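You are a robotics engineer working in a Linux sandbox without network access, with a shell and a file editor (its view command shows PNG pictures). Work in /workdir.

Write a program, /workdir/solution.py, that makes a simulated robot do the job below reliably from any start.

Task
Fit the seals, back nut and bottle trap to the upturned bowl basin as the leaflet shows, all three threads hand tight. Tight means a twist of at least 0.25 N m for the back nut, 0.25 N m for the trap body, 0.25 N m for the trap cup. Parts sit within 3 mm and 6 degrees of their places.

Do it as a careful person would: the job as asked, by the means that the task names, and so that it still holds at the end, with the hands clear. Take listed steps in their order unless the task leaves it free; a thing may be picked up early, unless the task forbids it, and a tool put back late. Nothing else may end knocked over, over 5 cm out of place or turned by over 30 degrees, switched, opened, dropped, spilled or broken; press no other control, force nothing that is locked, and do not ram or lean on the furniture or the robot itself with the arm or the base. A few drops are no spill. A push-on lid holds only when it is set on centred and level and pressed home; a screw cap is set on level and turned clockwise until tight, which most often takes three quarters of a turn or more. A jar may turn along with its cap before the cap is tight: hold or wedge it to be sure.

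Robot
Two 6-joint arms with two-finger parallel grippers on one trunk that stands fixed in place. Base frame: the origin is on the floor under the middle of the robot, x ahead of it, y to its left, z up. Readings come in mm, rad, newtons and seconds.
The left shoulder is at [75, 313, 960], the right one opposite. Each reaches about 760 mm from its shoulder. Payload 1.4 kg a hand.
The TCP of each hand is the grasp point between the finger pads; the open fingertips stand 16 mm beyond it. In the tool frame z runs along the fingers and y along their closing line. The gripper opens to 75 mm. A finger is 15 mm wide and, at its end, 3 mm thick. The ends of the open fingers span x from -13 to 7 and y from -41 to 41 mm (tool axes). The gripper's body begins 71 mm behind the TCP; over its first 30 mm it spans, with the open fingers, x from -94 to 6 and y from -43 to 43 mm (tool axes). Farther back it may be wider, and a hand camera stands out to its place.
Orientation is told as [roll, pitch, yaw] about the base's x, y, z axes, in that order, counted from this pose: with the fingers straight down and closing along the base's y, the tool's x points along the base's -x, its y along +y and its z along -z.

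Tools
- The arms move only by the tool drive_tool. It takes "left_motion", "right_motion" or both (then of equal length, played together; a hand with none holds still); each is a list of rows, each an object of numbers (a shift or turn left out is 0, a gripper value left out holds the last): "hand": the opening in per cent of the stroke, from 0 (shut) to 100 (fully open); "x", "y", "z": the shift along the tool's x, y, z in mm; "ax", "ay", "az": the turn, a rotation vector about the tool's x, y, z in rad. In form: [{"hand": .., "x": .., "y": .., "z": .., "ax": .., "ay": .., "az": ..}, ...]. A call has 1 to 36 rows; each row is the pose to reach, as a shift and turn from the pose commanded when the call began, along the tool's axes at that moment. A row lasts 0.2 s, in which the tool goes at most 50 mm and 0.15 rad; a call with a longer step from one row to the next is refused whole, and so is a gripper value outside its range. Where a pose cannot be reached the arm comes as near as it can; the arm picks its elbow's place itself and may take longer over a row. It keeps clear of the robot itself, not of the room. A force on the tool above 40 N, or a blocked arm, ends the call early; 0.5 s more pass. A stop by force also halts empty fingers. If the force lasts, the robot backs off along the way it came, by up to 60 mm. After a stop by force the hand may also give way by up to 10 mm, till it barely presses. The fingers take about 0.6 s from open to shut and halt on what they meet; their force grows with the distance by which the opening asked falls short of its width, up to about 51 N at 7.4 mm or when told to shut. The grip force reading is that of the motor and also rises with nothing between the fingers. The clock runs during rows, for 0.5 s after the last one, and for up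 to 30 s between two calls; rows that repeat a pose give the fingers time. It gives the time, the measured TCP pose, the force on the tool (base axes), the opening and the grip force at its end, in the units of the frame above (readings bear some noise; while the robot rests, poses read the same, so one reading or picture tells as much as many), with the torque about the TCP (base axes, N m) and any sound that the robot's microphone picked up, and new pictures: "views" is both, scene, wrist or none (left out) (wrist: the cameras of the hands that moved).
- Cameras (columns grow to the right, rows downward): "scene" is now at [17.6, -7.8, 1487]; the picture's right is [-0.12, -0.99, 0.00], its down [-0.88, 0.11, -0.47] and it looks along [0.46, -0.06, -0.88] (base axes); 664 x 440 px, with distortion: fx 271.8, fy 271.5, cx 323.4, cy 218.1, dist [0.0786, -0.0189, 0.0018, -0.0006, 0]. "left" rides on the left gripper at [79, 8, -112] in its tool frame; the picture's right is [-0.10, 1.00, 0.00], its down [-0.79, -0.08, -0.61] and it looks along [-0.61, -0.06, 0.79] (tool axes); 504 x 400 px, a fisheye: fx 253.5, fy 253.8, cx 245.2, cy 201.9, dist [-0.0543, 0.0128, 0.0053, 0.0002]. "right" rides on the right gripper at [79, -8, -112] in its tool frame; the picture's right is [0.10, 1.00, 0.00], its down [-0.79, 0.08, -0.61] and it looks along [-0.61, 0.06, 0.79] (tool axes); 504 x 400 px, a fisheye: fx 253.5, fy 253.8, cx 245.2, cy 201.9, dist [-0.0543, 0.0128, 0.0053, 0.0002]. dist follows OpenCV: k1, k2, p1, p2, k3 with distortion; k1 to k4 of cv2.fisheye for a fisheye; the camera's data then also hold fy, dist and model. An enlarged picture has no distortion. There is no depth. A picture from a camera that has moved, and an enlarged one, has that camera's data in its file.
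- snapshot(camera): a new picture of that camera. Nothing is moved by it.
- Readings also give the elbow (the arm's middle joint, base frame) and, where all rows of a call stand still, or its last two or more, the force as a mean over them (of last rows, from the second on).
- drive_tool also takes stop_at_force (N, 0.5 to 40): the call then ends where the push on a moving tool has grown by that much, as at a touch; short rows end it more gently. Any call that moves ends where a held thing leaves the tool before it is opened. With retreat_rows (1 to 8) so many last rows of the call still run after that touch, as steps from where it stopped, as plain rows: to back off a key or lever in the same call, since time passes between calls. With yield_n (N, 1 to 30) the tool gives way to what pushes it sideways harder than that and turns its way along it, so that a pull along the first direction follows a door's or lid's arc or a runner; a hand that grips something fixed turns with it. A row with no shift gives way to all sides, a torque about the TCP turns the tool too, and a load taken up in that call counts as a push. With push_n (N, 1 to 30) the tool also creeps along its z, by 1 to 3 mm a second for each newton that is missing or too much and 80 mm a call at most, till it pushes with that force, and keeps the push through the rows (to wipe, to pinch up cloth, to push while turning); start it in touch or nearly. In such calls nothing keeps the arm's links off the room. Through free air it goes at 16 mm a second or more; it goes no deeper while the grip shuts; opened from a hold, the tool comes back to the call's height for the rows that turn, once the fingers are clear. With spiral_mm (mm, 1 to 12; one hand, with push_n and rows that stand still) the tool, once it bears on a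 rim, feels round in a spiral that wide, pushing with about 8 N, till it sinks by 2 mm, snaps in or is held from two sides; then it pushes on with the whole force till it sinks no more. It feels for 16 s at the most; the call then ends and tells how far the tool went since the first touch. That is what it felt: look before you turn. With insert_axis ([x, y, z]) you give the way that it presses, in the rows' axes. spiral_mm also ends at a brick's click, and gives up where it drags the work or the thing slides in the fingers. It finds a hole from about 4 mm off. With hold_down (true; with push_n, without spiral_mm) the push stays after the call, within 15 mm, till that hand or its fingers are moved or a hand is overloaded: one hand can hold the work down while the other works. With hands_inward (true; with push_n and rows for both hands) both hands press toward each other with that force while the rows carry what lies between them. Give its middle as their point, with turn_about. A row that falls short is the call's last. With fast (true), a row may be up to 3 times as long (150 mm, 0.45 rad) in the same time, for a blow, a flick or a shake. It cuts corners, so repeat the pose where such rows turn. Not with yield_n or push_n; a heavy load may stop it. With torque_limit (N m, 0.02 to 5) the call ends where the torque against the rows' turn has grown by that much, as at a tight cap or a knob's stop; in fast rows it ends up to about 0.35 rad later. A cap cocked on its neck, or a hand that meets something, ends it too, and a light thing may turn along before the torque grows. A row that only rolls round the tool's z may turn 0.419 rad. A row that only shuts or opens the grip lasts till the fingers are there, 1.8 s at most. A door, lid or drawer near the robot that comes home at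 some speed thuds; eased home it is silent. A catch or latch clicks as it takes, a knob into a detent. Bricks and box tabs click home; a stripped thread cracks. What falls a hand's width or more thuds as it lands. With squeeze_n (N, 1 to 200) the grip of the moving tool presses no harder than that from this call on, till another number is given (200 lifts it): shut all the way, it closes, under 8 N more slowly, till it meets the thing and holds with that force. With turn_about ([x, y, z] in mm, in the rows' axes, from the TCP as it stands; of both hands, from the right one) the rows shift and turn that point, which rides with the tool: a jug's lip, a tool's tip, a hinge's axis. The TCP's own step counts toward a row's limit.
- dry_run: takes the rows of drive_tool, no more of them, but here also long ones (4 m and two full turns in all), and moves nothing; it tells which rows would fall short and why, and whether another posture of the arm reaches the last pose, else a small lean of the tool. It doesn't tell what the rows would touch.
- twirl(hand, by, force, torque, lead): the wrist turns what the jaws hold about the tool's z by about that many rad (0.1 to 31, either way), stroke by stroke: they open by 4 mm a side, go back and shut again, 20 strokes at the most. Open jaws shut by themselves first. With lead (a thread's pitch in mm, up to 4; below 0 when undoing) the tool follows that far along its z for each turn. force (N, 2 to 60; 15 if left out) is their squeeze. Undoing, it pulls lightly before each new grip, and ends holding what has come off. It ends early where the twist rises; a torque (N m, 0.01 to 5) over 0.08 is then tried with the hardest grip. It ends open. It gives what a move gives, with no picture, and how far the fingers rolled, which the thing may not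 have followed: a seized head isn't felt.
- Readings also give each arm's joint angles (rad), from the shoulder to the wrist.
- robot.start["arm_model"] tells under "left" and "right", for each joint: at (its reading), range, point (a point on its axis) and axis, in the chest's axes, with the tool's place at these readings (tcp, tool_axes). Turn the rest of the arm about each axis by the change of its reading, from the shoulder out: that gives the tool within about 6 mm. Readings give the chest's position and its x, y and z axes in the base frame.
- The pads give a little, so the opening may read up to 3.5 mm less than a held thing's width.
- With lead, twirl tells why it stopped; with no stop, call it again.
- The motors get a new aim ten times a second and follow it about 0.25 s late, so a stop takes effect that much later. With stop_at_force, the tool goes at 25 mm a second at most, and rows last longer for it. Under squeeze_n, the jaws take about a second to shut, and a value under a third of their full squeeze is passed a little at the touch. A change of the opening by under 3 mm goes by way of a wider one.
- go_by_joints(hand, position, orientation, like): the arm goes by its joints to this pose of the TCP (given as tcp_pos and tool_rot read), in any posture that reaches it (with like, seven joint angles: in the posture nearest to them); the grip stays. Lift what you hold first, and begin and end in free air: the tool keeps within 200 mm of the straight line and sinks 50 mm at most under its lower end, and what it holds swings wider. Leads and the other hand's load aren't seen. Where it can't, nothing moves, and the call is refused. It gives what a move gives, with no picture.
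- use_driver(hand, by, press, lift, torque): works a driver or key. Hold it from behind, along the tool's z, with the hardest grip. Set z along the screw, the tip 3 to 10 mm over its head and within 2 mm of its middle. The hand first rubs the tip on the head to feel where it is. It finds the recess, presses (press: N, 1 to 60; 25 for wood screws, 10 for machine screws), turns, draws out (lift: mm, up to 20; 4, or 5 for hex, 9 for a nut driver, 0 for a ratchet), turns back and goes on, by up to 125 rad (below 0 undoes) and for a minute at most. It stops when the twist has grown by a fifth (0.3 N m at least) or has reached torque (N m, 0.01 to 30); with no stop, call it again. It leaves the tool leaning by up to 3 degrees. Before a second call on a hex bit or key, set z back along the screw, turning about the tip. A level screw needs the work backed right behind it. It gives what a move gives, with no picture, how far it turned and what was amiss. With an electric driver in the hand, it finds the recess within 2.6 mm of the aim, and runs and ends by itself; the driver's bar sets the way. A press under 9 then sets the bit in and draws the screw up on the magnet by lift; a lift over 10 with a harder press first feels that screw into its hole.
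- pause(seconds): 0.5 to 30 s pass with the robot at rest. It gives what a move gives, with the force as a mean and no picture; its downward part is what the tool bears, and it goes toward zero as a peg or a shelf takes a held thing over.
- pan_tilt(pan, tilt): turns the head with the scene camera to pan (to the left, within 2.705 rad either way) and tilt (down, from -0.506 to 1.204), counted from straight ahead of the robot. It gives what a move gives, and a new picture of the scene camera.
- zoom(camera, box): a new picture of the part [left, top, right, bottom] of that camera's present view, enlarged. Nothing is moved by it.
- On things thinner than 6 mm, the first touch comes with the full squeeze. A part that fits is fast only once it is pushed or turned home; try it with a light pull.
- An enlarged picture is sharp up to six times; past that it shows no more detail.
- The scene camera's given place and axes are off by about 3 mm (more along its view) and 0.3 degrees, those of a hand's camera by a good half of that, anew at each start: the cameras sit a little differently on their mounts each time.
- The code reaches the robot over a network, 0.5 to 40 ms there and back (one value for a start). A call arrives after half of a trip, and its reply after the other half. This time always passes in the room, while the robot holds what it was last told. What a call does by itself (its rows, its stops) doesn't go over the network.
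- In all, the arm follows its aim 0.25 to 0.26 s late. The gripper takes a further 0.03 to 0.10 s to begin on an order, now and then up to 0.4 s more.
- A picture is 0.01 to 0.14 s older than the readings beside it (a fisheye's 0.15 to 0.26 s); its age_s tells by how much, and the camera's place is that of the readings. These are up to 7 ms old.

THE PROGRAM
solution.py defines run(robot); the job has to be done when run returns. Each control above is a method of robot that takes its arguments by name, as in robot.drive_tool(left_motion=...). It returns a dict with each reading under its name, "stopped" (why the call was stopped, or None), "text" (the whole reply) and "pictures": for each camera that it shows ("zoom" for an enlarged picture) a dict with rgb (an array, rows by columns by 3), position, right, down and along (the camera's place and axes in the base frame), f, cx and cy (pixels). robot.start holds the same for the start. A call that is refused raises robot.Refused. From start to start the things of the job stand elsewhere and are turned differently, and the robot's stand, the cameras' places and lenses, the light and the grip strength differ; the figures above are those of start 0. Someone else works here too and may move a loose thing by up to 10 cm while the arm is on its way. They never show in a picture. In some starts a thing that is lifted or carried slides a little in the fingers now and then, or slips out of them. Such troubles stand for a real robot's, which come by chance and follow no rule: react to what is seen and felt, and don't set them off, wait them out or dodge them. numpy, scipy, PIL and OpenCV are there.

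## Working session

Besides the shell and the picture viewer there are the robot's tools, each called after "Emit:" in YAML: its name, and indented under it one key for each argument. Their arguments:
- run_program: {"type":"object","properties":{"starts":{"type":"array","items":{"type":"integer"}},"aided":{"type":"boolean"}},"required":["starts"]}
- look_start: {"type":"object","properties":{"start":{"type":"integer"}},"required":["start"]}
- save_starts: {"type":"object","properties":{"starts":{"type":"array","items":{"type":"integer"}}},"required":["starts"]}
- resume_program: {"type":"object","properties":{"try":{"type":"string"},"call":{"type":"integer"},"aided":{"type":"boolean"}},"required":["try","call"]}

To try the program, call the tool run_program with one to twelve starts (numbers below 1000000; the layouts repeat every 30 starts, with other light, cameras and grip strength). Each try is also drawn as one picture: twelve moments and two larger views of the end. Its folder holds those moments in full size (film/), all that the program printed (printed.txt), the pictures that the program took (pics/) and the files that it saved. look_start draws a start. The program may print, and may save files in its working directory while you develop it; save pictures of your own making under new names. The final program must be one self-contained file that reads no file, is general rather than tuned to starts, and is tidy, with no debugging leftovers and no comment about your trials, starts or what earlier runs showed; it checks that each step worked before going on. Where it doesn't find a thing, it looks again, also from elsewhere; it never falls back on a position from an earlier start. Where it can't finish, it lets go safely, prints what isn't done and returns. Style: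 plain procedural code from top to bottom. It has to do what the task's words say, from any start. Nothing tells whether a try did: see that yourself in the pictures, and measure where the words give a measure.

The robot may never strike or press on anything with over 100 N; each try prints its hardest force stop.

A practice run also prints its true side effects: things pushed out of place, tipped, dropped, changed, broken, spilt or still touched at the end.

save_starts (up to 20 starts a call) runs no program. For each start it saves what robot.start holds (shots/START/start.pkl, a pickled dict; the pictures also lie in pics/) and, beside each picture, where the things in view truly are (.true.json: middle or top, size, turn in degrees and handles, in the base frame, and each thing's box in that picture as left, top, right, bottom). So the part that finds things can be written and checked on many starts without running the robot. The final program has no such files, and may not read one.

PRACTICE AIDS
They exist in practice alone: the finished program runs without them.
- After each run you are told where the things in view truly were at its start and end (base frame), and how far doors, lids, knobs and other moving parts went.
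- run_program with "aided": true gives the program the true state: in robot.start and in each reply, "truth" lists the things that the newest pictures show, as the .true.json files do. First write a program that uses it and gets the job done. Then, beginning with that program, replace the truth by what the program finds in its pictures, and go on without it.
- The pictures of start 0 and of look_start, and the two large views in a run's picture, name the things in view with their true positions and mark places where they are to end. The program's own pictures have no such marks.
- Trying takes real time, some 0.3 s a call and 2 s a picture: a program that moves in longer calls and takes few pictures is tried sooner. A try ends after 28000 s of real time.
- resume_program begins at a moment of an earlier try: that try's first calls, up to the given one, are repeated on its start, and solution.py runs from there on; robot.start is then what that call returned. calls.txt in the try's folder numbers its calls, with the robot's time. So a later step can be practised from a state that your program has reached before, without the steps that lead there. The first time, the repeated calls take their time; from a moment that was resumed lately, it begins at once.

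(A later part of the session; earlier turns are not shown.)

Emit:
run_program:
  starts: [1044,1045,1046,1047,1048,1049,300013,450025,600029,750003,870017,990008]

```text
start 1044: the program ran to its end; ended at 1157 s after 623 calls; force stops 0; side effects: none; picture: runs/039_start1044/film.png
truly, at the start (base frame, mm): thick seal middle [639.0, 74.0, 729.0], turned 6.0 degrees; slip washer middle [395.0, 280.0, 742.0], turned -72.0 degrees; stepped washer middle [418.0, 209.0, 745.0], turned -72.0 degrees; dip tube middle [680.0, -308.0, 756.0], turned -86.0 degrees; cup seal middle [441.0, 138.0, 742.0], turned -72.0 degrees; back nut middle [545.0, 132.0, 731.0], turned -12.0 degrees; trap body middle [423.0, -328.0, 758.0], turned -140.0 degrees; trap cup middle [459.0, -477.0, 751.0], turned -65.0 degrees; washer board middle [418.0, 209.0, 732.0], turned -72.0 degrees; bowl basin middle [535.0, -100.0, 782.0], turned -90.0 degrees
truly, at the end (base frame, mm): thick seal middle [534.0, -101.0, 803.0], turned -14.0 degrees; slip washer middle [534.0, -101.0, 810.0], turned -85.0 degrees; stepped washer middle [533.0, -100.0, 837.0], turned -123.0 degrees; dip tube middle [535.0, -100.0, 892.0], turned -66.0 degrees; cup seal middle [533.0, -100.0, 883.0], turned -117.0 degrees; back nut middle [534.0, -100.0, 818.0], turned -78.0 degrees; trap body middle [539.0, -104.0, 864.0], turned -128.0 degrees; trap cup middle [534.0, -100.0, 911.0], turned -34.0 degrees; washer board middle [418.0, 209.0, 732.0], turned -72.0 degrees
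The back nut is down, at a twist of 0.51 N m.
The trap body is down, at a twist of 0.57 N m.
The trap cup is down, at a twist of 0.49 N m.
All parts are seen in their seats, and all three threads were felt to be tight.

start 1045: the program ran to its end; ended at 1094 s after 556 calls; force stops 0; side effects: none; picture: runs/039_start1045/film.png
truly, at the start (base frame, mm): thick seal middle [370.0, -16.0, 729.0], turned -42.0 degrees; slip washer middle [473.0, 136.0, 742.0], turned -90.0 degrees; stepped washer middle [473.0, 61.0, 745.0], turned -90.0 degrees; dip tube middle [546.0, -431.0, 756.0], turned 33.0 degrees; cup seal middle [472.0, -14.0, 742.0], turned -90.0 degrees; back nut middle [677.0, 179.0, 731.0], turned 175.0 degrees; trap body middle [529.0, -630.0, 758.0], turned -103.0 degrees; trap cup middle [353.0, -443.0, 751.0], turned 170.0 degrees; washer board middle [473.0, 61.0, 732.0], turned -90.0 degrees
truly, at the end (base frame, mm): thick seal middle [535.0, -200.0, 803.0], turned -73.0 degrees; slip washer middle [535.0, -200.0, 810.0], turned -135.0 degrees; stepped washer middle [534.0, -200.0, 837.0], turned -130.0 degrees; dip tube middle [535.0, -201.0, 892.0], turned 60.0 degrees; cup seal middle [534.0, -200.0, 883.0], turned -128.0 degrees; back nut middle [534.0, -200.0, 818.0], turned 152.0 degrees; trap body middle [540.0, -198.0, 864.0], turned -64.0 degrees; trap cup middle [534.0, -200.0, 911.0], turned -161.0 degrees
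The back nut is down, at a twist of 0.61 N m.
The trap body is down, at a twist of 0.63 N m.
The trap cup is down, at a twist of 0.64 N m.
All parts are seen in their seats, and all three threads were felt to be tight.

start 1046: the program ran to its end; ended at 1118 s after 581 calls; force stops 0; side effects: none; picture: runs/039_start1046/film.png
truly, at the start (base frame, mm): thick seal middle [582.0, 129.0, 729.0], turned -167.0 degrees; slip washer middle [392.0, 269.0, 742.0], turned -69.0 degrees; stepped washer middle [419.0, 199.0, 745.0], turned -69.0 degrees; dip tube middle [490.0, -278.0, 756.0], turned 9.0 degrees; cup seal middle [446.0, 129.0, 742.0], turned -69.0 degrees; back nut middle [358.0, -158.0, 731.0], turned -65.0 degrees; trap body middle [500.0, -438.0, 758.0], turned 48.0 degrees; trap cup middle [565.0, -306.0, 751.0], turned -71.0 degrees; bowl basin middle [535.0, -100.0, 782.0], turned -90.0 degrees; washer board middle [419.0, 199.0, 732.0], turned -69.0 degrees
truly, at the end (base frame, mm): thick seal middle [534.0, -101.0, 803.0], turned -167.0 degrees; slip washer middle [534.0, -101.0, 810.0], turned -86.0 degrees; stepped washer middle [534.0, -101.0, 837.0], turned -118.0 degrees; dip tube middle [535.0, -100.0, 892.0], turned 28.0 degrees; cup seal middle [535.0, -100.0, 883.0], turned -117.0 degrees; back nut middle [534.0, -101.0, 818.0], turned -79.0 degrees; trap body middle [528.0, -99.0, 864.0], turned 79.0 degrees; trap cup middle [534.0, -101.0, 911.0], turned -61.0 degrees; washer board middle [419.0, 199.0, 732.0], turned -69.0 degrees
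The back nut is down, at a twist of 0.83 N m.
The trap body is down, at a twist of 0.60 N m.
The trap cup is down, at a twist of 0.52 N m.
All parts are seen in their seats, and all three threads were felt to be tight.

start 1047: the program ran to its end; ended at 1228 s after 679 calls; force stops 0; side effects: none; picture: runs/039_start1047/film.png
truly, at the start (base frame, mm): thick seal middle [562.0, 283.0, 729.0], turned -18.0 degrees; slip washer middle [458.0, 302.0, 742.0], turned -96.0 degrees; stepped washer middle [450.0, 228.0, 745.0], turned -96.0 degrees; dip tube middle [373.0, -360.0, 756.0], turned -44.0 degrees; cup seal middle [442.0, 153.0, 742.0], turned -96.0 degrees; back nut middle [580.0, 159.0, 731.0], turned -61.0 degrees; trap body middle [494.0, -265.0, 758.0], turned 63.0 degrees; trap cup middle [491.0, -439.0, 751.0], turned 113.0 degrees; washer board middle [450.0, 228.0, 732.0], turned -96.0 degrees; bowl basin middle [535.0, -50.0, 782.0], turned -90.0 degrees
truly, at the end (base frame, mm): thick seal middle [534.0, -50.0, 803.0], turned -59.0 degrees; slip washer middle [535.0, -50.0, 810.0], turned -86.0 degrees; stepped washer middle [535.0, -50.0, 837.0], turned -78.0 degrees; dip tube middle [535.0, -50.0, 892.0], turned -5.0 degrees; cup seal middle [534.0, -50.0, 883.0], turned -105.0 degrees; back nut middle [535.0, -50.0, 818.0], turned -76.0 degrees; trap body middle [528.0, -49.0, 864.0], turned 84.0 degrees; trap cup middle [535.0, -50.0, 911.0], turned 154.0 degrees; washer board middle [450.0, 228.0, 732.0], turned -96.0 degrees
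The back nut is down, at a twist of 0.47 N m.
The trap body is down, at a twist of 0.73 N m.
The trap cup is down, at a twist of 0.45 N m.
All parts are seen in their seats, and all three threads were felt to be tight.

start 1048: the program ran to its end; ended at 1242 s after 673 calls; force stops 0; side effects: none; picture: runs/039_start1048/film.png
truly, at the start (base frame, mm): thick seal middle [688.0, 350.0, 729.0], turned -81.0 degrees; slip washer middle [535.0, 402.0, 742.0], turned -111.0 degrees; stepped washer middle [508.0, 332.0, 745.0], turned -111.0 degrees; dip tube middle [512.0, -188.0, 756.0], turned 109.0 degrees; cup seal middle [481.0, 262.0, 742.0], turned -111.0 degrees; back nut middle [416.0, -6.0, 731.0], turned -77.0 degrees; trap body middle [497.0, -266.0, 758.0], turned 125.0 degrees; trap cup middle [717.0, -215.0, 751.0], turned 121.0 degrees; washer board middle [508.0, 332.0, 732.0], turned -111.0 degrees
truly, at the end (base frame, mm): thick seal middle [584.0, -1.0, 803.0], turned -103.0 degrees; slip washer middle [584.0, 0.0, 810.0], turned -76.0 degrees; dip tube middle [585.0, 0.0, 892.0], turned 127.0 degrees; cup seal middle [583.0, 0.0, 883.0], turned -167.0 degrees; back nut middle [584.0, -1.0, 818.0], turned -128.0 degrees; trap body middle [579.0, -3.0, 864.0], turned 117.0 degrees; trap cup middle [584.0, -1.0, 911.0], turned 133.0 degrees; washer board middle [508.0, 332.0, 732.0], turned -111.0 degrees
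The back nut is down, at a twist of 0.73 N m.
The trap body is down, at a twist of 0.53 N m.
The trap cup is down, at a twist of 0.48 N m.
All parts are seen in their seats, and all three threads were felt to be tight.

start 1049: the program ran to its end; ended at 819 s after 504 calls; force stops 0; side effects: none; picture: runs/039_start1049/film.png
truly, at the start (base frame, mm): thick seal middle [412.0, 195.0, 729.0], turned -64.0 degrees; slip washer middle [212.0, 258.0, 742.0], turned -46.0 degrees; stepped washer middle [264.0, 204.0, 745.0], turned -46.0 degrees; dip tube middle [358.0, -77.0, 756.0], turned -135.0 degrees; cup seal middle [316.0, 150.0, 742.0], turned -46.0 degrees; back nut middle [284.0, 37.0, 731.0], turned 126.0 degrees; trap cup middle [684.0, -262.0, 751.0], turned -130.0 degrees; washer board middle [264.0, 204.0, 732.0], turned -46.0 degrees; bowl basin middle [520.0, 25.0, 782.0], turned -45.0 degrees
truly, at the end (base frame, mm): thick seal middle [519.0, 24.0, 803.0], turned -114.0 degrees; slip washer middle [519.0, 25.0, 810.0], turned 6.0 degrees; stepped washer middle [519.0, 25.0, 837.0], turned 11.0 degrees; dip tube middle [358.0, -77.0, 756.0], turned -135.0 degrees; cup seal middle [316.0, 150.0, 742.0], turned -46.0 degrees; back nut middle [519.0, 25.0, 818.0], turned 172.0 degrees; trap body middle [675.0, 35.0, 751.0], turned -144.0 degrees; trap cup middle [684.0, -262.0, 751.0], turned -130.0 degrees; washer board middle [264.0, 204.0, 732.0], turned -46.0 degrees
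Trouble at the step fit (thick seal): it isn't where it lay.
The back nut is down, at a twist of 0.42 N m.
Trouble at the step fit (trap body): stopped in row 15 (right hand): the held thing left the tool; the commanded pose is now the measured one.
Trouble at the step fit (trap body): it isn't where it lay.
Trouble at the step fit (trap body): it is neither seen on the table nor on the stack.
Trouble at the step fit (trap body): it is neither seen on the table nor on the stack.
Trouble at the step fit (trap body): it is neither seen on the table nor on the stack.
Trouble at the step fit (trap body): it isn't where it lay.
Trouble at the step fit (trap body): it is neither seen on the table nor on the stack.
Not done: fit (trap body), tighten (trap body), fit (dip tube), fit (cup seal), fit (trap cup), tighten (trap cup).

start 300013: the program ran to its end; ended at 1502 s after 852 calls; force stops 0; side effects: none; picture: runs/039_start300013/film.png
truly, at the start (base frame, mm): thick seal middle [501.0, 477.0, 729.0], turned -97.0 degrees; slip washer middle [616.0, 346.0, 742.0], turned -123.0 degrees; stepped washer middle [576.0, 283.0, 745.0], turned -123.0 degrees; dip tube middle [483.0, -125.0, 756.0], turned -80.0 degrees; cup seal middle [535.0, 220.0, 742.0], turned -123.0 degrees; back nut middle [749.0, 221.0, 731.0], turned -75.0 degrees; trap body middle [548.0, -246.0, 758.0], turned 109.0 degrees; trap cup middle [700.0, -193.0, 751.0], turned 17.0 degrees; washer board middle [576.0, 283.0, 732.0], turned -123.0 degrees
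truly, at the end (base frame, mm): thick seal middle [634.0, 0.0, 803.0], turned -147.0 degrees; slip washer middle [634.0, 0.0, 810.0], turned -175.0 degrees; stepped washer middle [634.0, 0.0, 837.0], turned 175.0 degrees; dip tube middle [635.0, 0.0, 892.0], turned -74.0 degrees; cup seal middle [635.0, 0.0, 883.0], turned -168.0 degrees; back nut middle [634.0, 0.0, 818.0], turned -68.0 degrees; trap body middle [629.0, -3.0, 864.0], turned 119.0 degrees; trap cup middle [634.0, 0.0, 911.0], turned 27.0 degrees
The back nut is down, at a twist of 0.58 N m.
The trap body is down, at a twist of 0.52 N m.
The trap cup is down, at a twist of 0.60 N m.
All parts are seen in their seats, and all three threads were felt to be tight.

start 450025: the program ran to its end; ended at 1071 s after 524 calls; force stops 0; side effects: none; picture: runs/039_start450025/film.png
truly, at the start (base frame, mm): thick seal middle [370.0, -16.0, 729.0], turned -42.0 degrees; slip washer middle [473.0, 136.0, 742.0], turned -90.0 degrees; stepped washer middle [473.0, 61.0, 745.0], turned -90.0 degrees; dip tube middle [546.0, -431.0, 756.0], turned 33.0 degrees; cup seal middle [472.0, -14.0, 742.0], turned -90.0 degrees; back nut middle [677.0, 179.0, 731.0], turned 175.0 degrees; trap body middle [529.0, -630.0, 758.0], turned -103.0 degrees; trap cup middle [354.0, -443.0, 751.0], turned 170.0 degrees; bowl basin middle [535.0, -200.0, 782.0], turned -90.0 degrees; washer board middle [473.0, 61.0, 732.0], turned -90.0 degrees
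truly, at the end (base frame, mm): thick seal middle [535.0, -200.0, 803.0], turned -72.0 degrees; slip washer middle [535.0, -199.0, 810.0], turned -137.0 degrees; stepped washer middle [534.0, -200.0, 837.0], turned -131.0 degrees; dip tube middle [535.0, -200.0, 892.0], turned 59.0 degrees; cup seal middle [534.0, -199.0, 883.0], turned -129.0 degrees; back nut middle [534.0, -200.0, 818.0], turned 93.0 degrees; trap body middle [540.0, -197.0, 864.0], turned -64.0 degrees; trap cup middle [534.0, -200.0, 911.0], turned -164.0 degrees
The back nut is down, at a twist of 0.47 N m.
The trap body is down, at a twist of 0.44 N m.
The trap cup is down, at a twist of 0.66 N m.
All parts are seen in their seats, and all three threads were felt to be tight.

start 600029: the program ran to its end; ended at 1253 s after 667 calls; force stops 0; side effects: none; picture: runs/039_start600029/film.png
truly, at the start (base frame, mm): thick seal middle [412.0, 195.0, 729.0], turned -64.0 degrees; slip washer middle [212.0, 258.0, 742.0], turned -46.0 degrees; stepped washer middle [264.0, 204.0, 745.0], turned -46.0 degrees; dip tube middle [358.0, -77.0, 756.0], turned -135.0 degrees; cup seal middle [316.0, 150.0, 742.0], turned -46.0 degrees; back nut middle [284.0, 37.0, 731.0], turned 126.0 degrees; trap cup middle [684.0, -262.0, 751.0], turned -130.0 degrees; washer board middle [264.0, 204.0, 732.0], turned -46.0 degrees; bowl basin middle [520.0, 25.0, 782.0], turned -45.0 degrees
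truly, at the end (base frame, mm): thick seal middle [518.0, 24.0, 803.0], turned -94.0 degrees; slip washer middle [518.0, 24.0, 810.0], turned 25.0 degrees; stepped washer middle [518.0, 24.0, 837.0], turned -127.0 degrees; dip tube middle [520.0, 25.0, 892.0], turned -136.0 degrees; cup seal middle [519.0, 24.0, 883.0], turned -96.0 degrees; back nut middle [519.0, 25.0, 818.0], turned 169.0 degrees; trap body middle [521.0, 18.0, 864.0], turned -166.0 degrees; trap cup middle [519.0, 25.0, 911.0], turned -98.0 degrees; washer board middle [264.0, 204.0, 732.0], turned -46.0 degrees
The back nut is down, at a twist of 0.80 N m.
The trap body is down, at a twist of 0.57 N m.
The trap cup is down, at a twist of 0.43 N m.
All parts are seen in their seats, and all three threads were felt to be tight.

start 750003: the program ran to its end; ended at 1150 s after 622 calls; force stops 0; side effects: none; picture: runs/039_start750003/film.png
truly, at the start (base frame, mm): thick seal middle [363.0, 267.0, 729.0], turned 111.0 degrees; slip washer middle [493.0, 230.0, 742.0], turned -90.0 degrees; stepped washer middle [492.0, 155.0, 745.0], turned -90.0 degrees; dip tube middle [532.0, -361.0, 756.0], turned -78.0 degrees; cup seal middle [492.0, 80.0, 742.0], turned -90.0 degrees; back nut middle [623.0, 82.0, 731.0], turned -108.0 degrees; trap body middle [607.0, -295.0, 758.0], turned -173.0 degrees; trap cup middle [463.0, -281.0, 751.0], turned 127.0 degrees; washer board middle [492.0, 155.0, 732.0], turned -90.0 degrees; bowl basin middle [535.0, -100.0, 782.0], turned -90.0 degrees
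truly, at the end (base frame, mm): thick seal middle [534.0, -101.0, 803.0], turned 42.0 degrees; slip washer middle [534.0, -101.0, 810.0], turned -84.0 degrees; stepped washer middle [534.0, -100.0, 837.0], turned -121.0 degrees; dip tube middle [535.0, -100.0, 892.0], turned -50.0 degrees; cup seal middle [534.0, -100.0, 883.0], turned -118.0 degrees; back nut middle [535.0, -100.0, 818.0], turned -138.0 degrees; trap body middle [536.0, -106.0, 864.0], turned -163.0 degrees; trap cup middle [535.0, -100.0, 911.0], turned 136.0 degrees
The back nut is down, at a twist of 0.55 N m.
The trap body is down, at a twist of 0.57 N m.
The trap cup is down, at a twist of 0.54 N m.
All parts are seen in their seats, and all three threads were felt to be tight.

start 870017: the program ran to its end; ended at 1195 s after 646 calls; force stops 0; side effects: none; picture: runs/039_start870017/film.png
truly, at the start (base frame, mm): thick seal middle [763.0, 285.0, 729.0], turned 71.0 degrees; slip washer middle [465.0, 325.0, 742.0], turned -98.0 degrees; stepped washer middle [454.0, 251.0, 745.0], turned -98.0 degrees; dip tube middle [502.0, -290.0, 756.0], turned 68.0 degrees; cup seal middle [443.0, 177.0, 742.0], turned -98.0 degrees; back nut middle [590.0, 195.0, 731.0], turned -63.0 degrees; trap body middle [409.0, -413.0, 758.0], turned -105.0 degrees; trap cup middle [588.0, -274.0, 751.0], turned -66.0 degrees; washer board middle [454.0, 251.0, 732.0], turned -98.0 degrees
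truly, at the end (base frame, mm): thick seal middle [535.0, -51.0, 803.0], turned 31.0 degrees; slip washer middle [534.0, -50.0, 810.0], turned -87.0 degrees; stepped washer middle [534.0, -50.0, 837.0], turned -80.0 degrees; dip tube middle [535.0, -50.0, 892.0], turned 97.0 degrees; cup seal middle [534.0, -51.0, 883.0], turned -108.0 degrees; back nut middle [535.0, -50.0, 818.0], turned -76.0 degrees; trap body middle [540.0, -47.0, 864.0], turned -61.0 degrees; trap cup middle [535.0, -50.0, 911.0], turned -43.0 degrees; washer board middle [454.0, 251.0, 732.0], turned -98.0 degrees
The back nut is down, at a twist of 0.46 N m.
The trap body is down, at a twist of 0.61 N m.
The trap cup is down, at a twist of 0.59 N m.
All parts are seen in their seats, and all three threads were felt to be tight.

start 990008: the program ran to its end; ended at 1263 s after 684 calls; force stops 0; side effects: none; picture: runs/039_start990008/film.png
truly, at the start (base frame, mm): thick seal middle [715.0, 174.0, 729.0], turned -74.0 degrees; slip washer middle [575.0, 309.0, 742.0], turned -103.0 degrees; stepped washer middle [558.0, 236.0, 745.0], turned -103.0 degrees; dip tube middle [438.0, -467.0, 756.0], turned 45.0 degrees; cup seal middle [541.0, 162.0, 742.0], turned -103.0 degrees; back nut middle [438.0, 223.0, 731.0], turned -127.0 degrees; trap body middle [479.0, -330.0, 758.0], turned 71.0 degrees; trap cup middle [621.0, -327.0, 751.0], turned -42.0 degrees
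truly, at the end (base frame, mm): thick seal middle [584.0, -101.0, 803.0], turned -146.0 degrees; slip washer middle [585.0, -101.0, 810.0], turned -87.0 degrees; dip tube middle [585.0, -101.0, 892.0], turned 84.0 degrees; cup seal middle [584.0, -101.0, 883.0], turned -118.0 degrees; back nut middle [584.0, -101.0, 818.0], turned 163.0 degrees; trap body middle [578.0, -101.0, 864.0], turned 89.0 degrees; trap cup middle [584.0, -101.0, 911.0], turned -34.0 degrees
The back nut is down, at a twist of 0.50 N m.
The trap body is down, at a twist of 0.61 N m.
The trap cup is down, at a twist of 0.64 N m.
All parts are seen in their seats, and all three threads were felt to be tight.
```

View /workdir/runs/038_start1039/film.png

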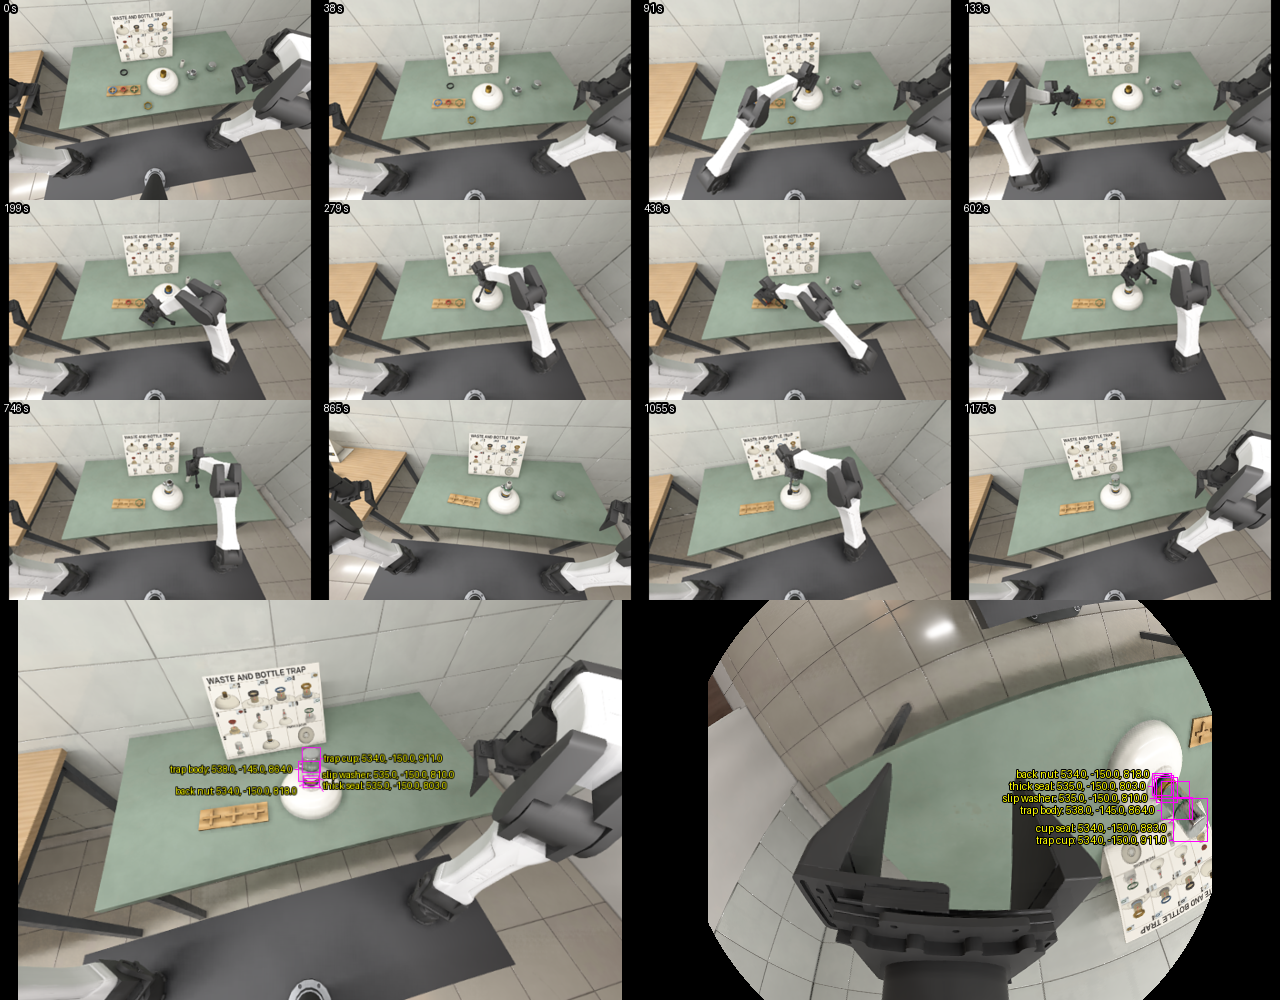

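```bash
cd /workdir; for s in 1038 1039; do echo == $s; grep -n -i -B4 -A6 "left the tool" runs/038_start$s/calls.txt | cut -c1-220 | head -60; done
```

```text
== 1038
== 1039
```

View /workdir/runs/039_start1049/film.png

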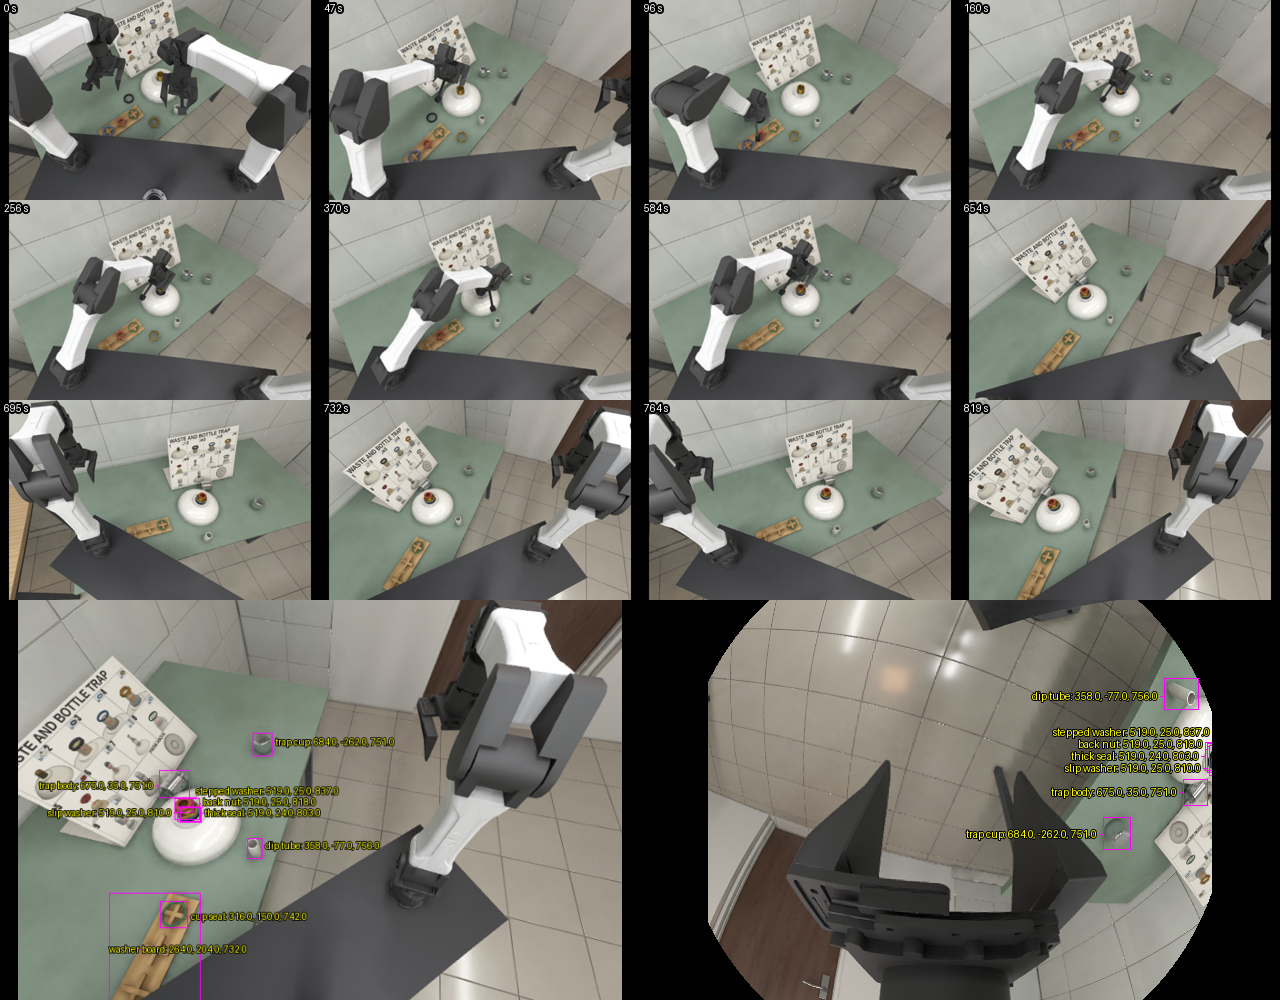

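```bash
cd /workdir; ls runs/039_start1049; ls runs/039_start1049/pics | wc -l; ls runs/039_start1049/pics | tail -120 | tr '\n' ' '; echo; tail -170 runs/039_start1049/calls.txt | cut -c1-110 | tr '\n' ';' | cut -c1-9000; wc -l dev/p[0-9]_*.py
```

```text
calls.txt
film
film.png
pics
printed.txt
solution.py
410
466_zoom.json 466_zoom.png 467_zoom.json 467_zoom.png 468_zoom.json 468_zoom.png 469_scene.json 469_scene.png 470_zoom.json 470_zoom.png 471_zoom.json 471_zoom.png 472_zoom.json 472_zoom.png 473_zoom.json 473_zoom.png 474_zoom.json 474_zoom.png 475_zoom.json 475_zoom.png 476_scene.json 476_scene.png 477_zoom.json 477_zoom.png 478_zoom.json 478_zoom.png 479_zoom.json 479_zoom.png 480_zoom.json 480_zoom.png 482_zoom.json 482_zoom.png 483_zoom.json 483_zoom.png 489_scene.json 489_scene.png 490_zoom.json 490_zoom.png 491_zoom.json 491_zoom.png 492_zoom.json 492_zoom.png 493_zoom.json 493_zoom.png 494_zoom.json 494_zoom.png 495_zoom.json 495_zoom.png 496_zoom.json 496_zoom.png 497_scene.json 497_scene.png 498_zoom.json 498_zoom.png 499_zoom.json 499_zoom.png 500_zoom.json 500_zoom.png 501_zoom.json 501_zoom.png 502_scene.json 502_scene.png 503_zoom.json 503_zoom.png 504_zoom.json 504_zoom.png 505_zoom.json 505_zoom.png 506_zoom.json 506_zoom.png 507_zoom.json 507_zoom.png 509_zoom.json 509_zoom.png 515_scene.json 515_scene.png 516_zoom.json 516_zoom.png 517_zoom.json 517_zoom.png 518_zoom.json 518_zoom.png 519_zoom.json 519_zoom.png 520_zoom.json 520_zoom.png 521_zoom.json 521_zoom.png 522_scene.json 522_scene.png 523_zoom.json 523_zoom.png 524_zoom.json 524_zoom.png 525_zoom.json 525_zoom.png 526_zoom.json 526_zoom.png 527_scene.json 527_scene.png 528_zoom.json 528_zoom.png 529_zoom.json 529_zoom.png 530_zoom.json 530_zoom.png 531_zoom.json 531_zoom.png 532_zoom.json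 532_zoom.png 533_zoom.json 533_zoom.png 534_zoom.json 534_zoom.png 535_zoom.json 535_zoom.png 537_zoom.json 537_zoom.png 538_zoom.json 538_zoom.png 
335 627.5 s zoom;336 628.0 s zoom;337 628.7 s zoom;338 629.4 s zoom;339 630.0 s zoom;340 630.6 s zoom;341 630.7 s zoom;342 633.2 s pan_tilt;343 633.3 s zoom;344 633.9 s zoom;345 634.5 s zoom;346 635.1 s zoom;347 636.8 s pan_tilt;348 636.9 s zoom;349 637.3 s zoom;350 637.9 s zoom;351 638.6 s zoom;352 644.1 s drive_tool;353 644.1 s zoom;354 645.7 s go_by_joints;355 646.6 s drive_tool;356 647.9 s drive_tool;357 652.3 s drive_tool;358 653.0 s go_by_joints;359 654.5 s pan_tilt;360 654.5 s zoom;361 654.9 s zoom;362 655.4 s zoom;363 656.0 s zoom;364 656.5 s zoom;365 657.0 s zoom;366 657.6 s zoom;367 658.3 s zoom;368 659.5 s zoom;369 661.0 s pan_tilt;370 661.1 s zoom;371 661.7 s zoom;372 662.3 s zoom;373 662.9 s zoom;374 663.6 s zoom;375 665.9 s pan_tilt;376 666.0 s zoom;377 666.2 s zoom;378 666.3 s zoom;379 666.8 s zoom;380 666.8 s zoom;381 667.4 s zoom;382 668.1 s zoom;383 668.2 s zoom;384 675.3 s drive_tool;385 675.3 s zoom;386 676.4 s zoom;387 677.4 s go_by_joints;388 678.4 s drive_tool;389 679.7 s drive_tool;390 686.6 s drive_tool;391 687.3 s go_by_joints;392 688.7 s pan_tilt;393 688.8 s zoom;394 689.2 s zoom;395 689.6 s zoom;396 690.5 s zoom;397 690.8 s zoom;398 691.4 s zoom;399 692.2 s zoom;400 694.9 s pan_tilt;401 695.0 s zoom;402 695.4 s zoom;403 696.2 s zoom;404 697.2 s zoom;405 699.5 s pan_tilt;406 699.6 s zoom;407 700.3 s zoom;408 701.0 s zoom;409 701.7 s zoom;410 701.8 s zoom;411 708.6 s drive_tool;412 708.6 s zoom;413 709.0 s zoom;414 710.1 s go_by_joints;415 711.0 s drive_tool;416 712.3 s drive_tool;417 719.2 s drive_tool;418 720.0 s go_by_joints;419 721.2 s pan_tilt;420 721.3 s zoom;421 721.7 s zoom;422 722.0 s zoom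;423 722.8 s zoom;424 723.4 s zoom;425 724.0 s zoom;426 727.3 s pan_tilt;427 727.4 s zoom;428 728.0 s zoom;429 728.7 s zoom;430 729.3 s zoom;431 730.1 s zoom;432 730.8 s zoom;433 732.3 s pan_tilt;434 732.4 s zoom;435 733.0 s zoom;436 733.7 s zoom;437 733.8 s zoom;438 741.1 s drive_tool;439 741.1 s zoom;440 742.1 s zoom;441 743.2 s go_by_joints;442 744.1 s drive_tool;443 745.5 s drive_tool;444 752.4 s drive_tool;445 753.1 s go_by_joints;446 754.4 s pan_tilt;447 754.5 s zoom;448 755.0 s zoom;449 755.7 s zoom;450 755.8 s zoom;451 756.4 s zoom;452 757.0 s zoom;453 757.8 s zoom;454 760.4 s pan_tilt;455 760.5 s zoom;456 761.1 s zoom;457 761.8 s zoom;458 762.5 s zoom;459 764.1 s pan_tilt;460 764.2 s zoom;461 764.6 s zoom;462 765.4 s zoom;463 766.6 s zoom;464 767.2 s zoom;465 772.5 s drive_tool;466 772.6 s zoom;467 774.2 s go_by_joints;468 775.1 s drive_tool;469 776.5 s drive_tool;470 780.8 s drive_tool;471 781.5 s go_by_joints;472 782.9 s pan_tilt;473 783.0 s zoom;474 783.4 s zoom;475 784.0 s zoom;476 784.7 s zoom;477 785.3 s zoom;478 786.2 s zoom;479 788.9 s pan_tilt;480 789.0 s zoom;481 789.5 s zoom;482 790.2 s zoom;483 791.0 s zoom;484 793.9 s pan_tilt;485 794.0 s zoom;486 794.3 s zoom;487 794.4 s zoom;488 794.8 s zoom;489 795.1 s zoom;490 795.1 s zoom;491 795.7 s zoom;492 796.4 s zoom;493 804.1 s drive_tool;494 804.2 s zoom;495 805.2 s zoom;496 806.3 s go_by_joints;497 807.2 s drive_tool;498 808.5 s drive_tool;499 815.7 s drive_tool;500 816.4 s go_by_joints;501 817.1 s go_by_joints;502 817.8 s go_by_joints;503 818.5 s go_by_joints;504 819.2 s go_by_joints;
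   81 dev/p1_geom.py
  126 dev/p2_shapes.py
  236 dev/p3_vision.py
   50 dev/p4_arm.py
  225 dev/p5_motion.py
  205 dev/p6_survey.py
  230 dev/p7_plan.py
  596 dev/p8_job.py
 1749 total
```

```bash
cd /workdir; cat dev/p8_job.py | head -330
```

```text
# ---------------------------------------------------------------- looking with a hand

def fingers(arm):
    return [({"tint": "plain", "opening": arm["opening"]}, tool_now(arm))]


def stack_things(world, stack):
    return [(shape, stack @ placing) for shape, placing in stack_group(world)]


def see_stack(arm, world, picture, guess, spread, blockers=()):
    """The basin's pose as this arm sees it, and its firmness."""
    best, wide = (guess, 0.0, None), max(20, 1.6 * spread)
    for start, width, slant in ((guess, spread, min(spread / 4, 6)), (guess, wide, min(wide / 4, 6)), (None, 16, 8)):
        sight = locate(picture, stack_group(world), best[0] if start is None else start, width, slant * DEG,
                       fingers(arm) + list(blockers), 4 * DEG)
        note('stack', arm, pic=picture, seen=sight[0], guess=guess, q=sight[1], F=sight[2], fitted=dict(world['fitted']), blockers=[b[1] for b in blockers])
        say('  stack', gap(guess, sight[0])[:3], np.degrees(gap(guess, sight[0])[3:]), sight[1])
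        if sight[1] > best[1] + 0.05:
            best = sight
        if best[1] > 0.5 + 0.006 * spread:
            break
    if best[1] < 0.36:
        raise RuntimeError("the basin isn't where it stood")
    return best[0], best[2]


def see_loose(arm, name, place, spread):
    """A loose part's pose as this arm sees it, and its firmness."""
    shape = SHAPES[name]
    picture = hand_picture(arm, apply(place, middle_of(name)), shape["radius"] + shape["height"] / 3 + spread + 8)
    seen, quality, firmness = locate(picture, [(shape, shape["lie"])], place, spread, 1.5 * DEG, fingers(arm),
                                     0.0 if shape["round"] else (10 + 0.75 * spread) * DEG)
    note('part', arm, name=name, pic=picture, seen=seen, guess=place, q=quality, F=firmness)
    say('  part', name, gap(place, seen)[:3], np.degrees(gap(place, seen)[3:]), quality, truth(name))
    if quality < least_match(name):
        raise RuntimeError("it isn't where it lay")
    return seen, firmness


def see_load(arm, picture, blockers=()):
    """Renew where the held part sits in the hand, unless the fingers and the blockers hide it."""
    shape, tool, best = SHAPES[arm["load"]], tool_now(arm), (None, 0.35)
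    group, blockers = [(shape, shape["lie"])], fingers(arm) + list(blockers)
    if len(contour(picture, group, tool @ arm["hold"], blockers)) < 25:
        best = tool @ arm["hold"], 1.0
    for spread, slant, spin in ((4, 4 * DEG, 4 * DEG), (12, 16 * DEG, 30 * DEG)):
        seen, quality, _ = locate(picture, group, tool @ arm["hold"], spread, slant, blockers,
                                  spin if shape["flats"] else 0.0)
        note('held', arm, name=arm["load"], pic=picture, seen=seen, guess=tool @ arm["hold"], q=quality)
        say('  held', gap(arm["hold"], inverse(tool) @ seen)[:3], np.degrees(gap(arm["hold"], inverse(tool) @ seen)[3:]), quality, arm['opening'])
        if quality > best[1] + 0.05:
            best = seen, quality
        if best[1] > 0.66:
            break
    if best[0] is None or not grips(arm, arm["load"]):
        raise RuntimeError("it doesn't sit in the hand as it did")
    arm["hold"] = inverse(tool) @ best[0]


def see_load_and_stack(arm, world, stack, spread):
    """Look at the held part and the stack in one picture; gives the stack's pose and its firmness."""
    shape, part = SHAPES[arm["load"]], tool_now(arm) @ arm["hold"]
    middle = min(load_height(arm, stack), stack_top(world)) - 10 + shape["height"] / 3
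    picture = hand_picture(arm, apply(stack, UP * middle), 58 + shape["height"] / 3)
    seen, firmness = see_stack(arm, world, picture, stack, spread, [(shape, part)])
    see_load(arm, picture, stack_things(world, seen))
    return seen, firmness


def see_fitted(arm, world, name, placing, stack, spread):
    """Look for a part near a placing on the stack; gives the stack's pose, the part's placing and how sure that is."""
    shape = SHAPES[name]
    under = {"fitted": {other: pose for other, pose in world["fitted"].items() if other != name}}
    picture = hand_picture(arm, apply(stack, UP * (placing[2, 3] + shape["height"] / 3 - 8)),
                           52 + shape["height"] / 3 + spread)
    stack = see_stack(arm, under, picture, stack, spread, [(shape, stack @ placing)])[0]
    blockers = fingers(arm) + stack_things(under, stack)
    doubt = np.array([0.3, 0.3, 5, 0.005, 0.005, 0.2] if name in THREADED else [1.2, 1.2, 5, 0.025, 0.025, 0.2])
    fits = [refine(picture, [(shape, frame())], stack @ raised(placing, up) @ frame(rotation=turn(z=spin)),
                   stack @ placing, doubt, blockers)
            for up in (-3, 0, 3) for spin in (np.arange(-30, 30, 12) * DEG if shape["flats"] else [0.0])]
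    seen, sureness, _ = max(fits, key=lambda entry: entry[1] - 0.02 * abs(gap(stack @ placing, entry[0])[2]))
    note('fitted', arm, name=name, pic=picture, seen=seen, stack=stack, q=sureness, fitted=under['fitted'])
    say('  fitted', name, (inverse(stack) @ seen)[:3, 3], np.degrees(heading(seen)), sureness, truth(name))
    return stack, frame((inverse(stack) @ seen)[:3, 3], turn(z=heading(inverse(stack) @ seen))), sureness


def views_of_stack(world, hand):
    """Tool poses well within an arm's reach from which its camera sees the stack, and how far back they stand."""
    top = apply(world["basin"], UP * (stack_top(world) + 60))
    balls, cylinders = hand_balls(hand), posts(world)
    for back in range(0, 300, 40):
        views = [(top - turn(z=bearing)[:, 0] * back, bearing, tilt)
                 for bearing in np.arange(-90, 91, 10) * DEG for tilt in np.arange(15, 60, 10) * DEG]
        views = [view for view in views if ease(world, hand, view[:1], *view[1:], balls, cylinders, 60.0) > 0.3]
        if len(views) > 5:
            return [tool_for(*view) for view in views], back
    raise RuntimeError("the hand can't get a view of the basin")


def calibrate(world, hand):
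    """Learn where a hand's camera sits from the sight of its fingers, and how the arm errs from views of the basin."""
    arm, spreads = take_over(world, hand), [32, 12, 10]
    arm["terms"], arm["doubt"] = np.zeros(15), np.diag(ARM_DOUBT ** 2)
    for share in (0.5, 0.17, 0.83, 0.35, 0.65, 0.0):
        views, back = views_of_stack(world, hand)
        travel(arm, world, views[int(share * len(views))])
        if len(spreads) == 3:
            tool = tool_now(arm)
            seen, quality, _ = locate(hand_picture(arm, apply(tool, (0, 0, -3)), 56),
                                      [(finger_pair(arm["opening"]), frame())], tool, 7, 0.1 * DEG)
            say('  fingers', (inverse(tool) @ seen)[:3, 3], quality)
            if quality > 0.7:
                arm["mount"] = frame(-(inverse(tool) @ seen)[:3, 3]) @ arm["mount"]
        picture = hand_picture(arm, apply(world["basin"], UP * (stack_top(world) - 25)), 65 + spreads[0] + back / 4)
        with contextlib.suppress(RuntimeError):
            learn(arm, *see_stack(arm, world, picture, world["basin"], spreads[0]), world["basin"][:3, 3], (1, 1, 1))
            del spreads[0]
        if not spreads:
            say('  terms', hand, back, np.degrees(arm["terms"][:6]), arm["terms"][12:])
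            return
    raise RuntimeError("the hand's camera doesn't find the basin")


# ---------------------------------------------------------------- handling a part

PARKED = {"left": ((230, 500, 990), 30 * DEG), "right": ((230, -500, 990), -30 * DEG)}


def shoulder_arc(arm, joints, depths):
    """Joint angles that lower the hand by these depths with the shoulder alone."""
    reach = length(chain(arm["hand"], joints)[0][:2, 3] - ARM_FOOT[arm["hand"]][:2]) - SHOULDER
    return joints + np.outer(depths, [0, 1 / reach, 0, 0, 0, 0])


def rise(arm, pose, height):
    """Joint angles from a tool pose up to a height: straight up while the arm reaches, then by the shoulder alone."""
    path, least = [joints_at(arm, pose)], min(5.0, room_at(arm, pose))
    for up in np.arange(15, height - pose[2, 3] + 7, 15):
        if room_at(arm, raised(pose, up)) < least:
            return path + list(shoulder_arc(arm, path[-1], -np.arange(15, height - pose[2, 3] - up + 22, 15)))
        path.append(joints_at(arm, raised(pose, up)))
    return path


def travel(arm, world, goal):
    """Go to a tool pose: up, across by the joints at the lowest clear height, and down."""
    start, balls = tool_now(arm), hand_balls(arm["hand"], arm["opening"]) + [0, 0, 0, 1]
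    cylinders = np.vstack([posts(world), (0, 0, 2000, world["basin"][2, 3] + 50)])
    if arm["load"]:
        balls = np.vstack([balls, np.r_[apply(arm["hold"], UP * 20), 36]])
    routes = []
    for height in min(start[2, 3], goal[2, 3]) + np.arange(0, 300, 20):
        up, down = rise(arm, start, height), rise(arm, goal, height)[::-1]
        count = int(max(abs(down[0] - up[-1]) / [0.07, 0.07, 0.09, 0.12, 0.12, 0.12])) + 2
        across = np.linspace(up[-1], down[0], count)
        room = min(clearance(world, arm, joints, balls, cylinders) for joints in across)
        routes.append((room - 0.5 * len(routes), [*up[1:], up[-1], *across, down[0], *down]))
        if room > 25:
            break
    arm["parked"] = False
    say('  travel', arm['hand'], goal[:3, 3], len(routes), max(route[0] for route in routes))
    drive(arm, max(routes, key=lambda route: route[0])[1])


def park(arm, world):
    if not arm["parked"]:
        travel(arm, world, tool_for(*PARKED[arm["hand"]], 0.0))
        arm["parked"] = True


def busy_hand(world):
    return next((hand for hand, arm in world["arms"].items() if not arm["parked"]), None)


def take_over(world, hand):
    """Give the table to one arm."""
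    if busy_hand(world) not in (None, hand):
        park(world["arms"][busy_hand(world)], world)
    return world["arms"][hand]


def grips(arm, name):
    return -5 < arm["opening"] - GRIPS[name][0] < 8


def shut(arm, name, force):
    send(arm, [arm["aim"]] * 4, grip=0.0, squeeze_n=force)
    say('  grip', arm['opening'], arm['reply'][arm['hand'] + '_finger_force'])
    if not grips(arm, name):
        raise RuntimeError("the fingers missed it")


def let_go(arm):
    """Take the strain out of the arm, so that it stays put, and open the fingers."""
    arm["load"] = None
    send(arm, [resting(arm, arm["aim"], arm["read"])] * 2)
    send(arm, [arm["aim"]] * 4, grip=OPEN)


def grasp(arm, name, place, goal):
    """Go down to a tool pose, take the part that lies at place and lift it."""
    drive(arm, line(arm, goal, 5))
    settle(arm, goal, 1.0)
    shut(arm, name, 60)
    tool = tool_now(arm)
    arm["load"] = name
    squared = wrapped(heading(tool) + 90 * DEG - heading(place), math.pi)
    arm["hold"] = inverse(tool) @ place @ frame(rotation=turn(z=squared))
    arm["hold"][1, 3] = 0
    drive(arm, line(arm, raised(tool, 30), 8))
    see_load(arm, hand_picture(arm, apply(tool_now(arm) @ arm["hold"], middle_of(name)), 50))


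def pick(arm, world, name, tilt, bearing):
    """Close in on a loose part by sight and take it."""
    shape, place, tips = SHAPES[name], world["loose"][name], pick_height(world, name)
    travel(arm, world, tool_for(place[:3, 3] + UP * (shape["height"] + 30), bearing, tilt))
    for spread in (26, 6):
        seen, firmness = see_loose(arm, name, place, spread)
        if not shape["round"]:
            bearing += wrapped(heading(seen) - heading(place), 60 * DEG)
        place = learn(arm, seen, firmness, world["loose"][name][:3, 3], (8, 8, 2.5))
        if spread > 6:
            nearer = tool_for(place[:3, 3] + UP * (max(tips, shape["height"] - 10) + 14), bearing, tilt)
            drive(arm, line(arm, nearer, 8))
    del world["loose"][name]
    grasp(arm, name, place, tool_for(place[:3, 3] + UP * tips, bearing, tilt))


def pull_nearer(world, name, hand, hook, pull, angles):
    """Hook the shut fingertips over a ring that lies beyond any grip, pull it in, and see where it has got to."""
    arm, place = take_over(world, hand), world["loose"][name]
    travel(arm, world, tool_for(place[:3, 3] + hook + UP * 30 + pull / 4, *angles))
    send(arm, [arm["aim"]] * 4, grip=0.0, squeeze_n=10)
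    for spread, height in ((26, 12), (6, 8)):
        place = learn(arm, *see_loose(arm, name, place, spread), world["loose"][name][:3, 3], (8, 8, 2.5))
        drive(arm, line(arm, tool_for(place[:3, 3] + hook + UP * height, *angles), 5))
    start, end = (tool_for(place[:3, 3] + hook + way, *angles) for way in (0.0, pull))
    say('  above', gap(start, tool_now(arm))[:3], room_at(arm, start))
    push = -UP * (1.0 + 4 * WEIGHTS.get(name, 0.2))
    follow(arm, line(arm, start, 2), push)
    say('  hooked', gap(start, tool_now(arm))[:3], truth(name))
    follow(arm, line(arm, end, 4, start), push)
    say('  pulled', gap(end, tool_now(arm))[:3], truth(name))
    drive(arm, line(arm, raised(frame(-0.1 * pull) @ end, 30), 5))
    seen = see_loose(arm, name, frame(0.6 * pull) @ place, 26)[0]
    world["loose"][name] = frame([*seen[:2, 3], world["basin"][2, 3]], turn(z=heading(seen)))
    let_go(arm)


def load_height(arm, base):
    return (inverse(base) @ tool_now(arm) @ arm["hold"])[2, 3]


def carrying_pose(arm, base, height, tilt, bearing):
    """The tool pose that puts the held part on the axis of a base pose, with its underside at a height."""
    rotation = tool_for(np.zeros(3), bearing, tilt)[:3, :3]
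    rotation = turn(*np.cross(rotation @ arm["hold"][:3, 2], base[:3, 2])) @ rotation
    return frame(apply(base, UP * height) - rotation @ arm["hold"][:3, 3], rotation)


def sink(arm, base, floor, limit, drift=0.0):
    """Lower the held part to a height over a base pose, pressing up to limit (N) where it sticks.

    Each step also goes sideways by drift (mm, base axes), and the push leans that way.
    """
    rotation, press = tool_now(arm)[:3, :3], 0.0
    for _ in range(20):
        before = load_height(arm, base)
        if before < floor + 1 or press > limit:
            break
        step = min(before - floor, 4 if press else 12)
        place = apply(tool_now(arm), arm["hold"][:3, 3]) - UP * step + drift
        follow(arm, line(arm, frame(place - rotation @ arm["hold"][:3, 3], rotation), 3), press * (0.4 * drift - UP))
        say('    sink', press, before, load_height(arm, base))
        press = 0.0 if before - load_height(arm, base) > 0.45 * step else press + 1.0
    anchor_aim(arm)


def set_down(arm, world, spot, tilt, bearing):
    """Stand the held part on a free spot of the table."""
    name = arm["load"]
    travel(arm, world, carrying_pose(arm, frame(spot), 18, tilt, bearing))
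    sink(arm, frame(spot), -8, 1.0)
    part = tool_now(arm) @ arm["hold"]
    let_go(arm)
    world["loose"][name], world["at stack"] = frame([*part[:2, 3], spot[2]], turn(z=heading(part))), None
    say('  set down', spot, part[:3, 3], truth(name))


def look_closer(world, form):
    """Tell with a hand's camera which way up a part lies; gives the name of that form."""
    takes = ways_to_take(world, form, TABLE_POSTURES)
    hand, tilt = max(takes, key=lambda posture: min(takes[posture][0], 0.4) - 0.25 * abs(posture[1] - 35 * DEG))
    if takes[hand, tilt][0] < 0:
        return form
    arm, place, fits = take_over(world, hand), world["loose"][form], []
    foot = apply(place, middle_of(form) * [1, 1, 0])
    travel(arm, world, tool_for(foot + UP * (SHAPES[form]["height"] + 30), takes[hand, tilt][1], tilt))
    picture = hand_picture(arm, foot + UP * 28, 80)
    for other in forms_of(part_of(form)):
        shape, spin = SHAPES[other], 0.0 if SHAPES[other]["round"] else 30 * DEG
        for angle in np.arange(0, 360, 60) * DEG if spin else [0.0]:
            guess = frame(foot, turn(z=heading(place) + angle)) @ frame(-middle_of(other) * [1, 1, 0])
            fits.append((*locate(picture, [(shape, shape["lie"])], guess, 18, 1.5 * DEG, fingers(arm), spin), other))
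    seen, quality, _, other = max(fits, key=lambda entry: entry[1])
    say('# closer', form, other, np.array([fit[1] for fit in fits]), truth(part_of(form)))
    if quality < least_match(other):
        raise RuntimeError("it isn't where it lay")
    del world["loose"][form]
    world["loose"][other] = frame([*seen[:2, 3], foot[2]], turn(z=heading(seen)))
    return other


def turn_over(world, form):
    """Take a fallen part and put it down on a free spot, a quarter turn nearer to upright if the arm can."""
    hand, tilt, bearing, swing, spot, onto = plan_turn_over(world, form)
    say('# turn over', form, hand, np.degrees([tilt, bearing, swing, onto]), spot)
    arm, shape = take_over(world, hand), SHAPES[part_of(form)]
    pick(arm, world, form, tilt, bearing)
    if swing:
        upright = tool_for(np.zeros(3), 0.0, tilt + swing)[:3, :3].T
        below = shape["radius"] if SHAPES[form]["round"] else shape["height"] / 2
        arm["hold"] = frame(apply(arm["hold"], middle_of(form)) - upright[:, 2] * below, upright)
    set_down(arm, world, spot, tilt + swing, onto)


def line_up(arm, world, stack, aside, tilt, bearing):
```

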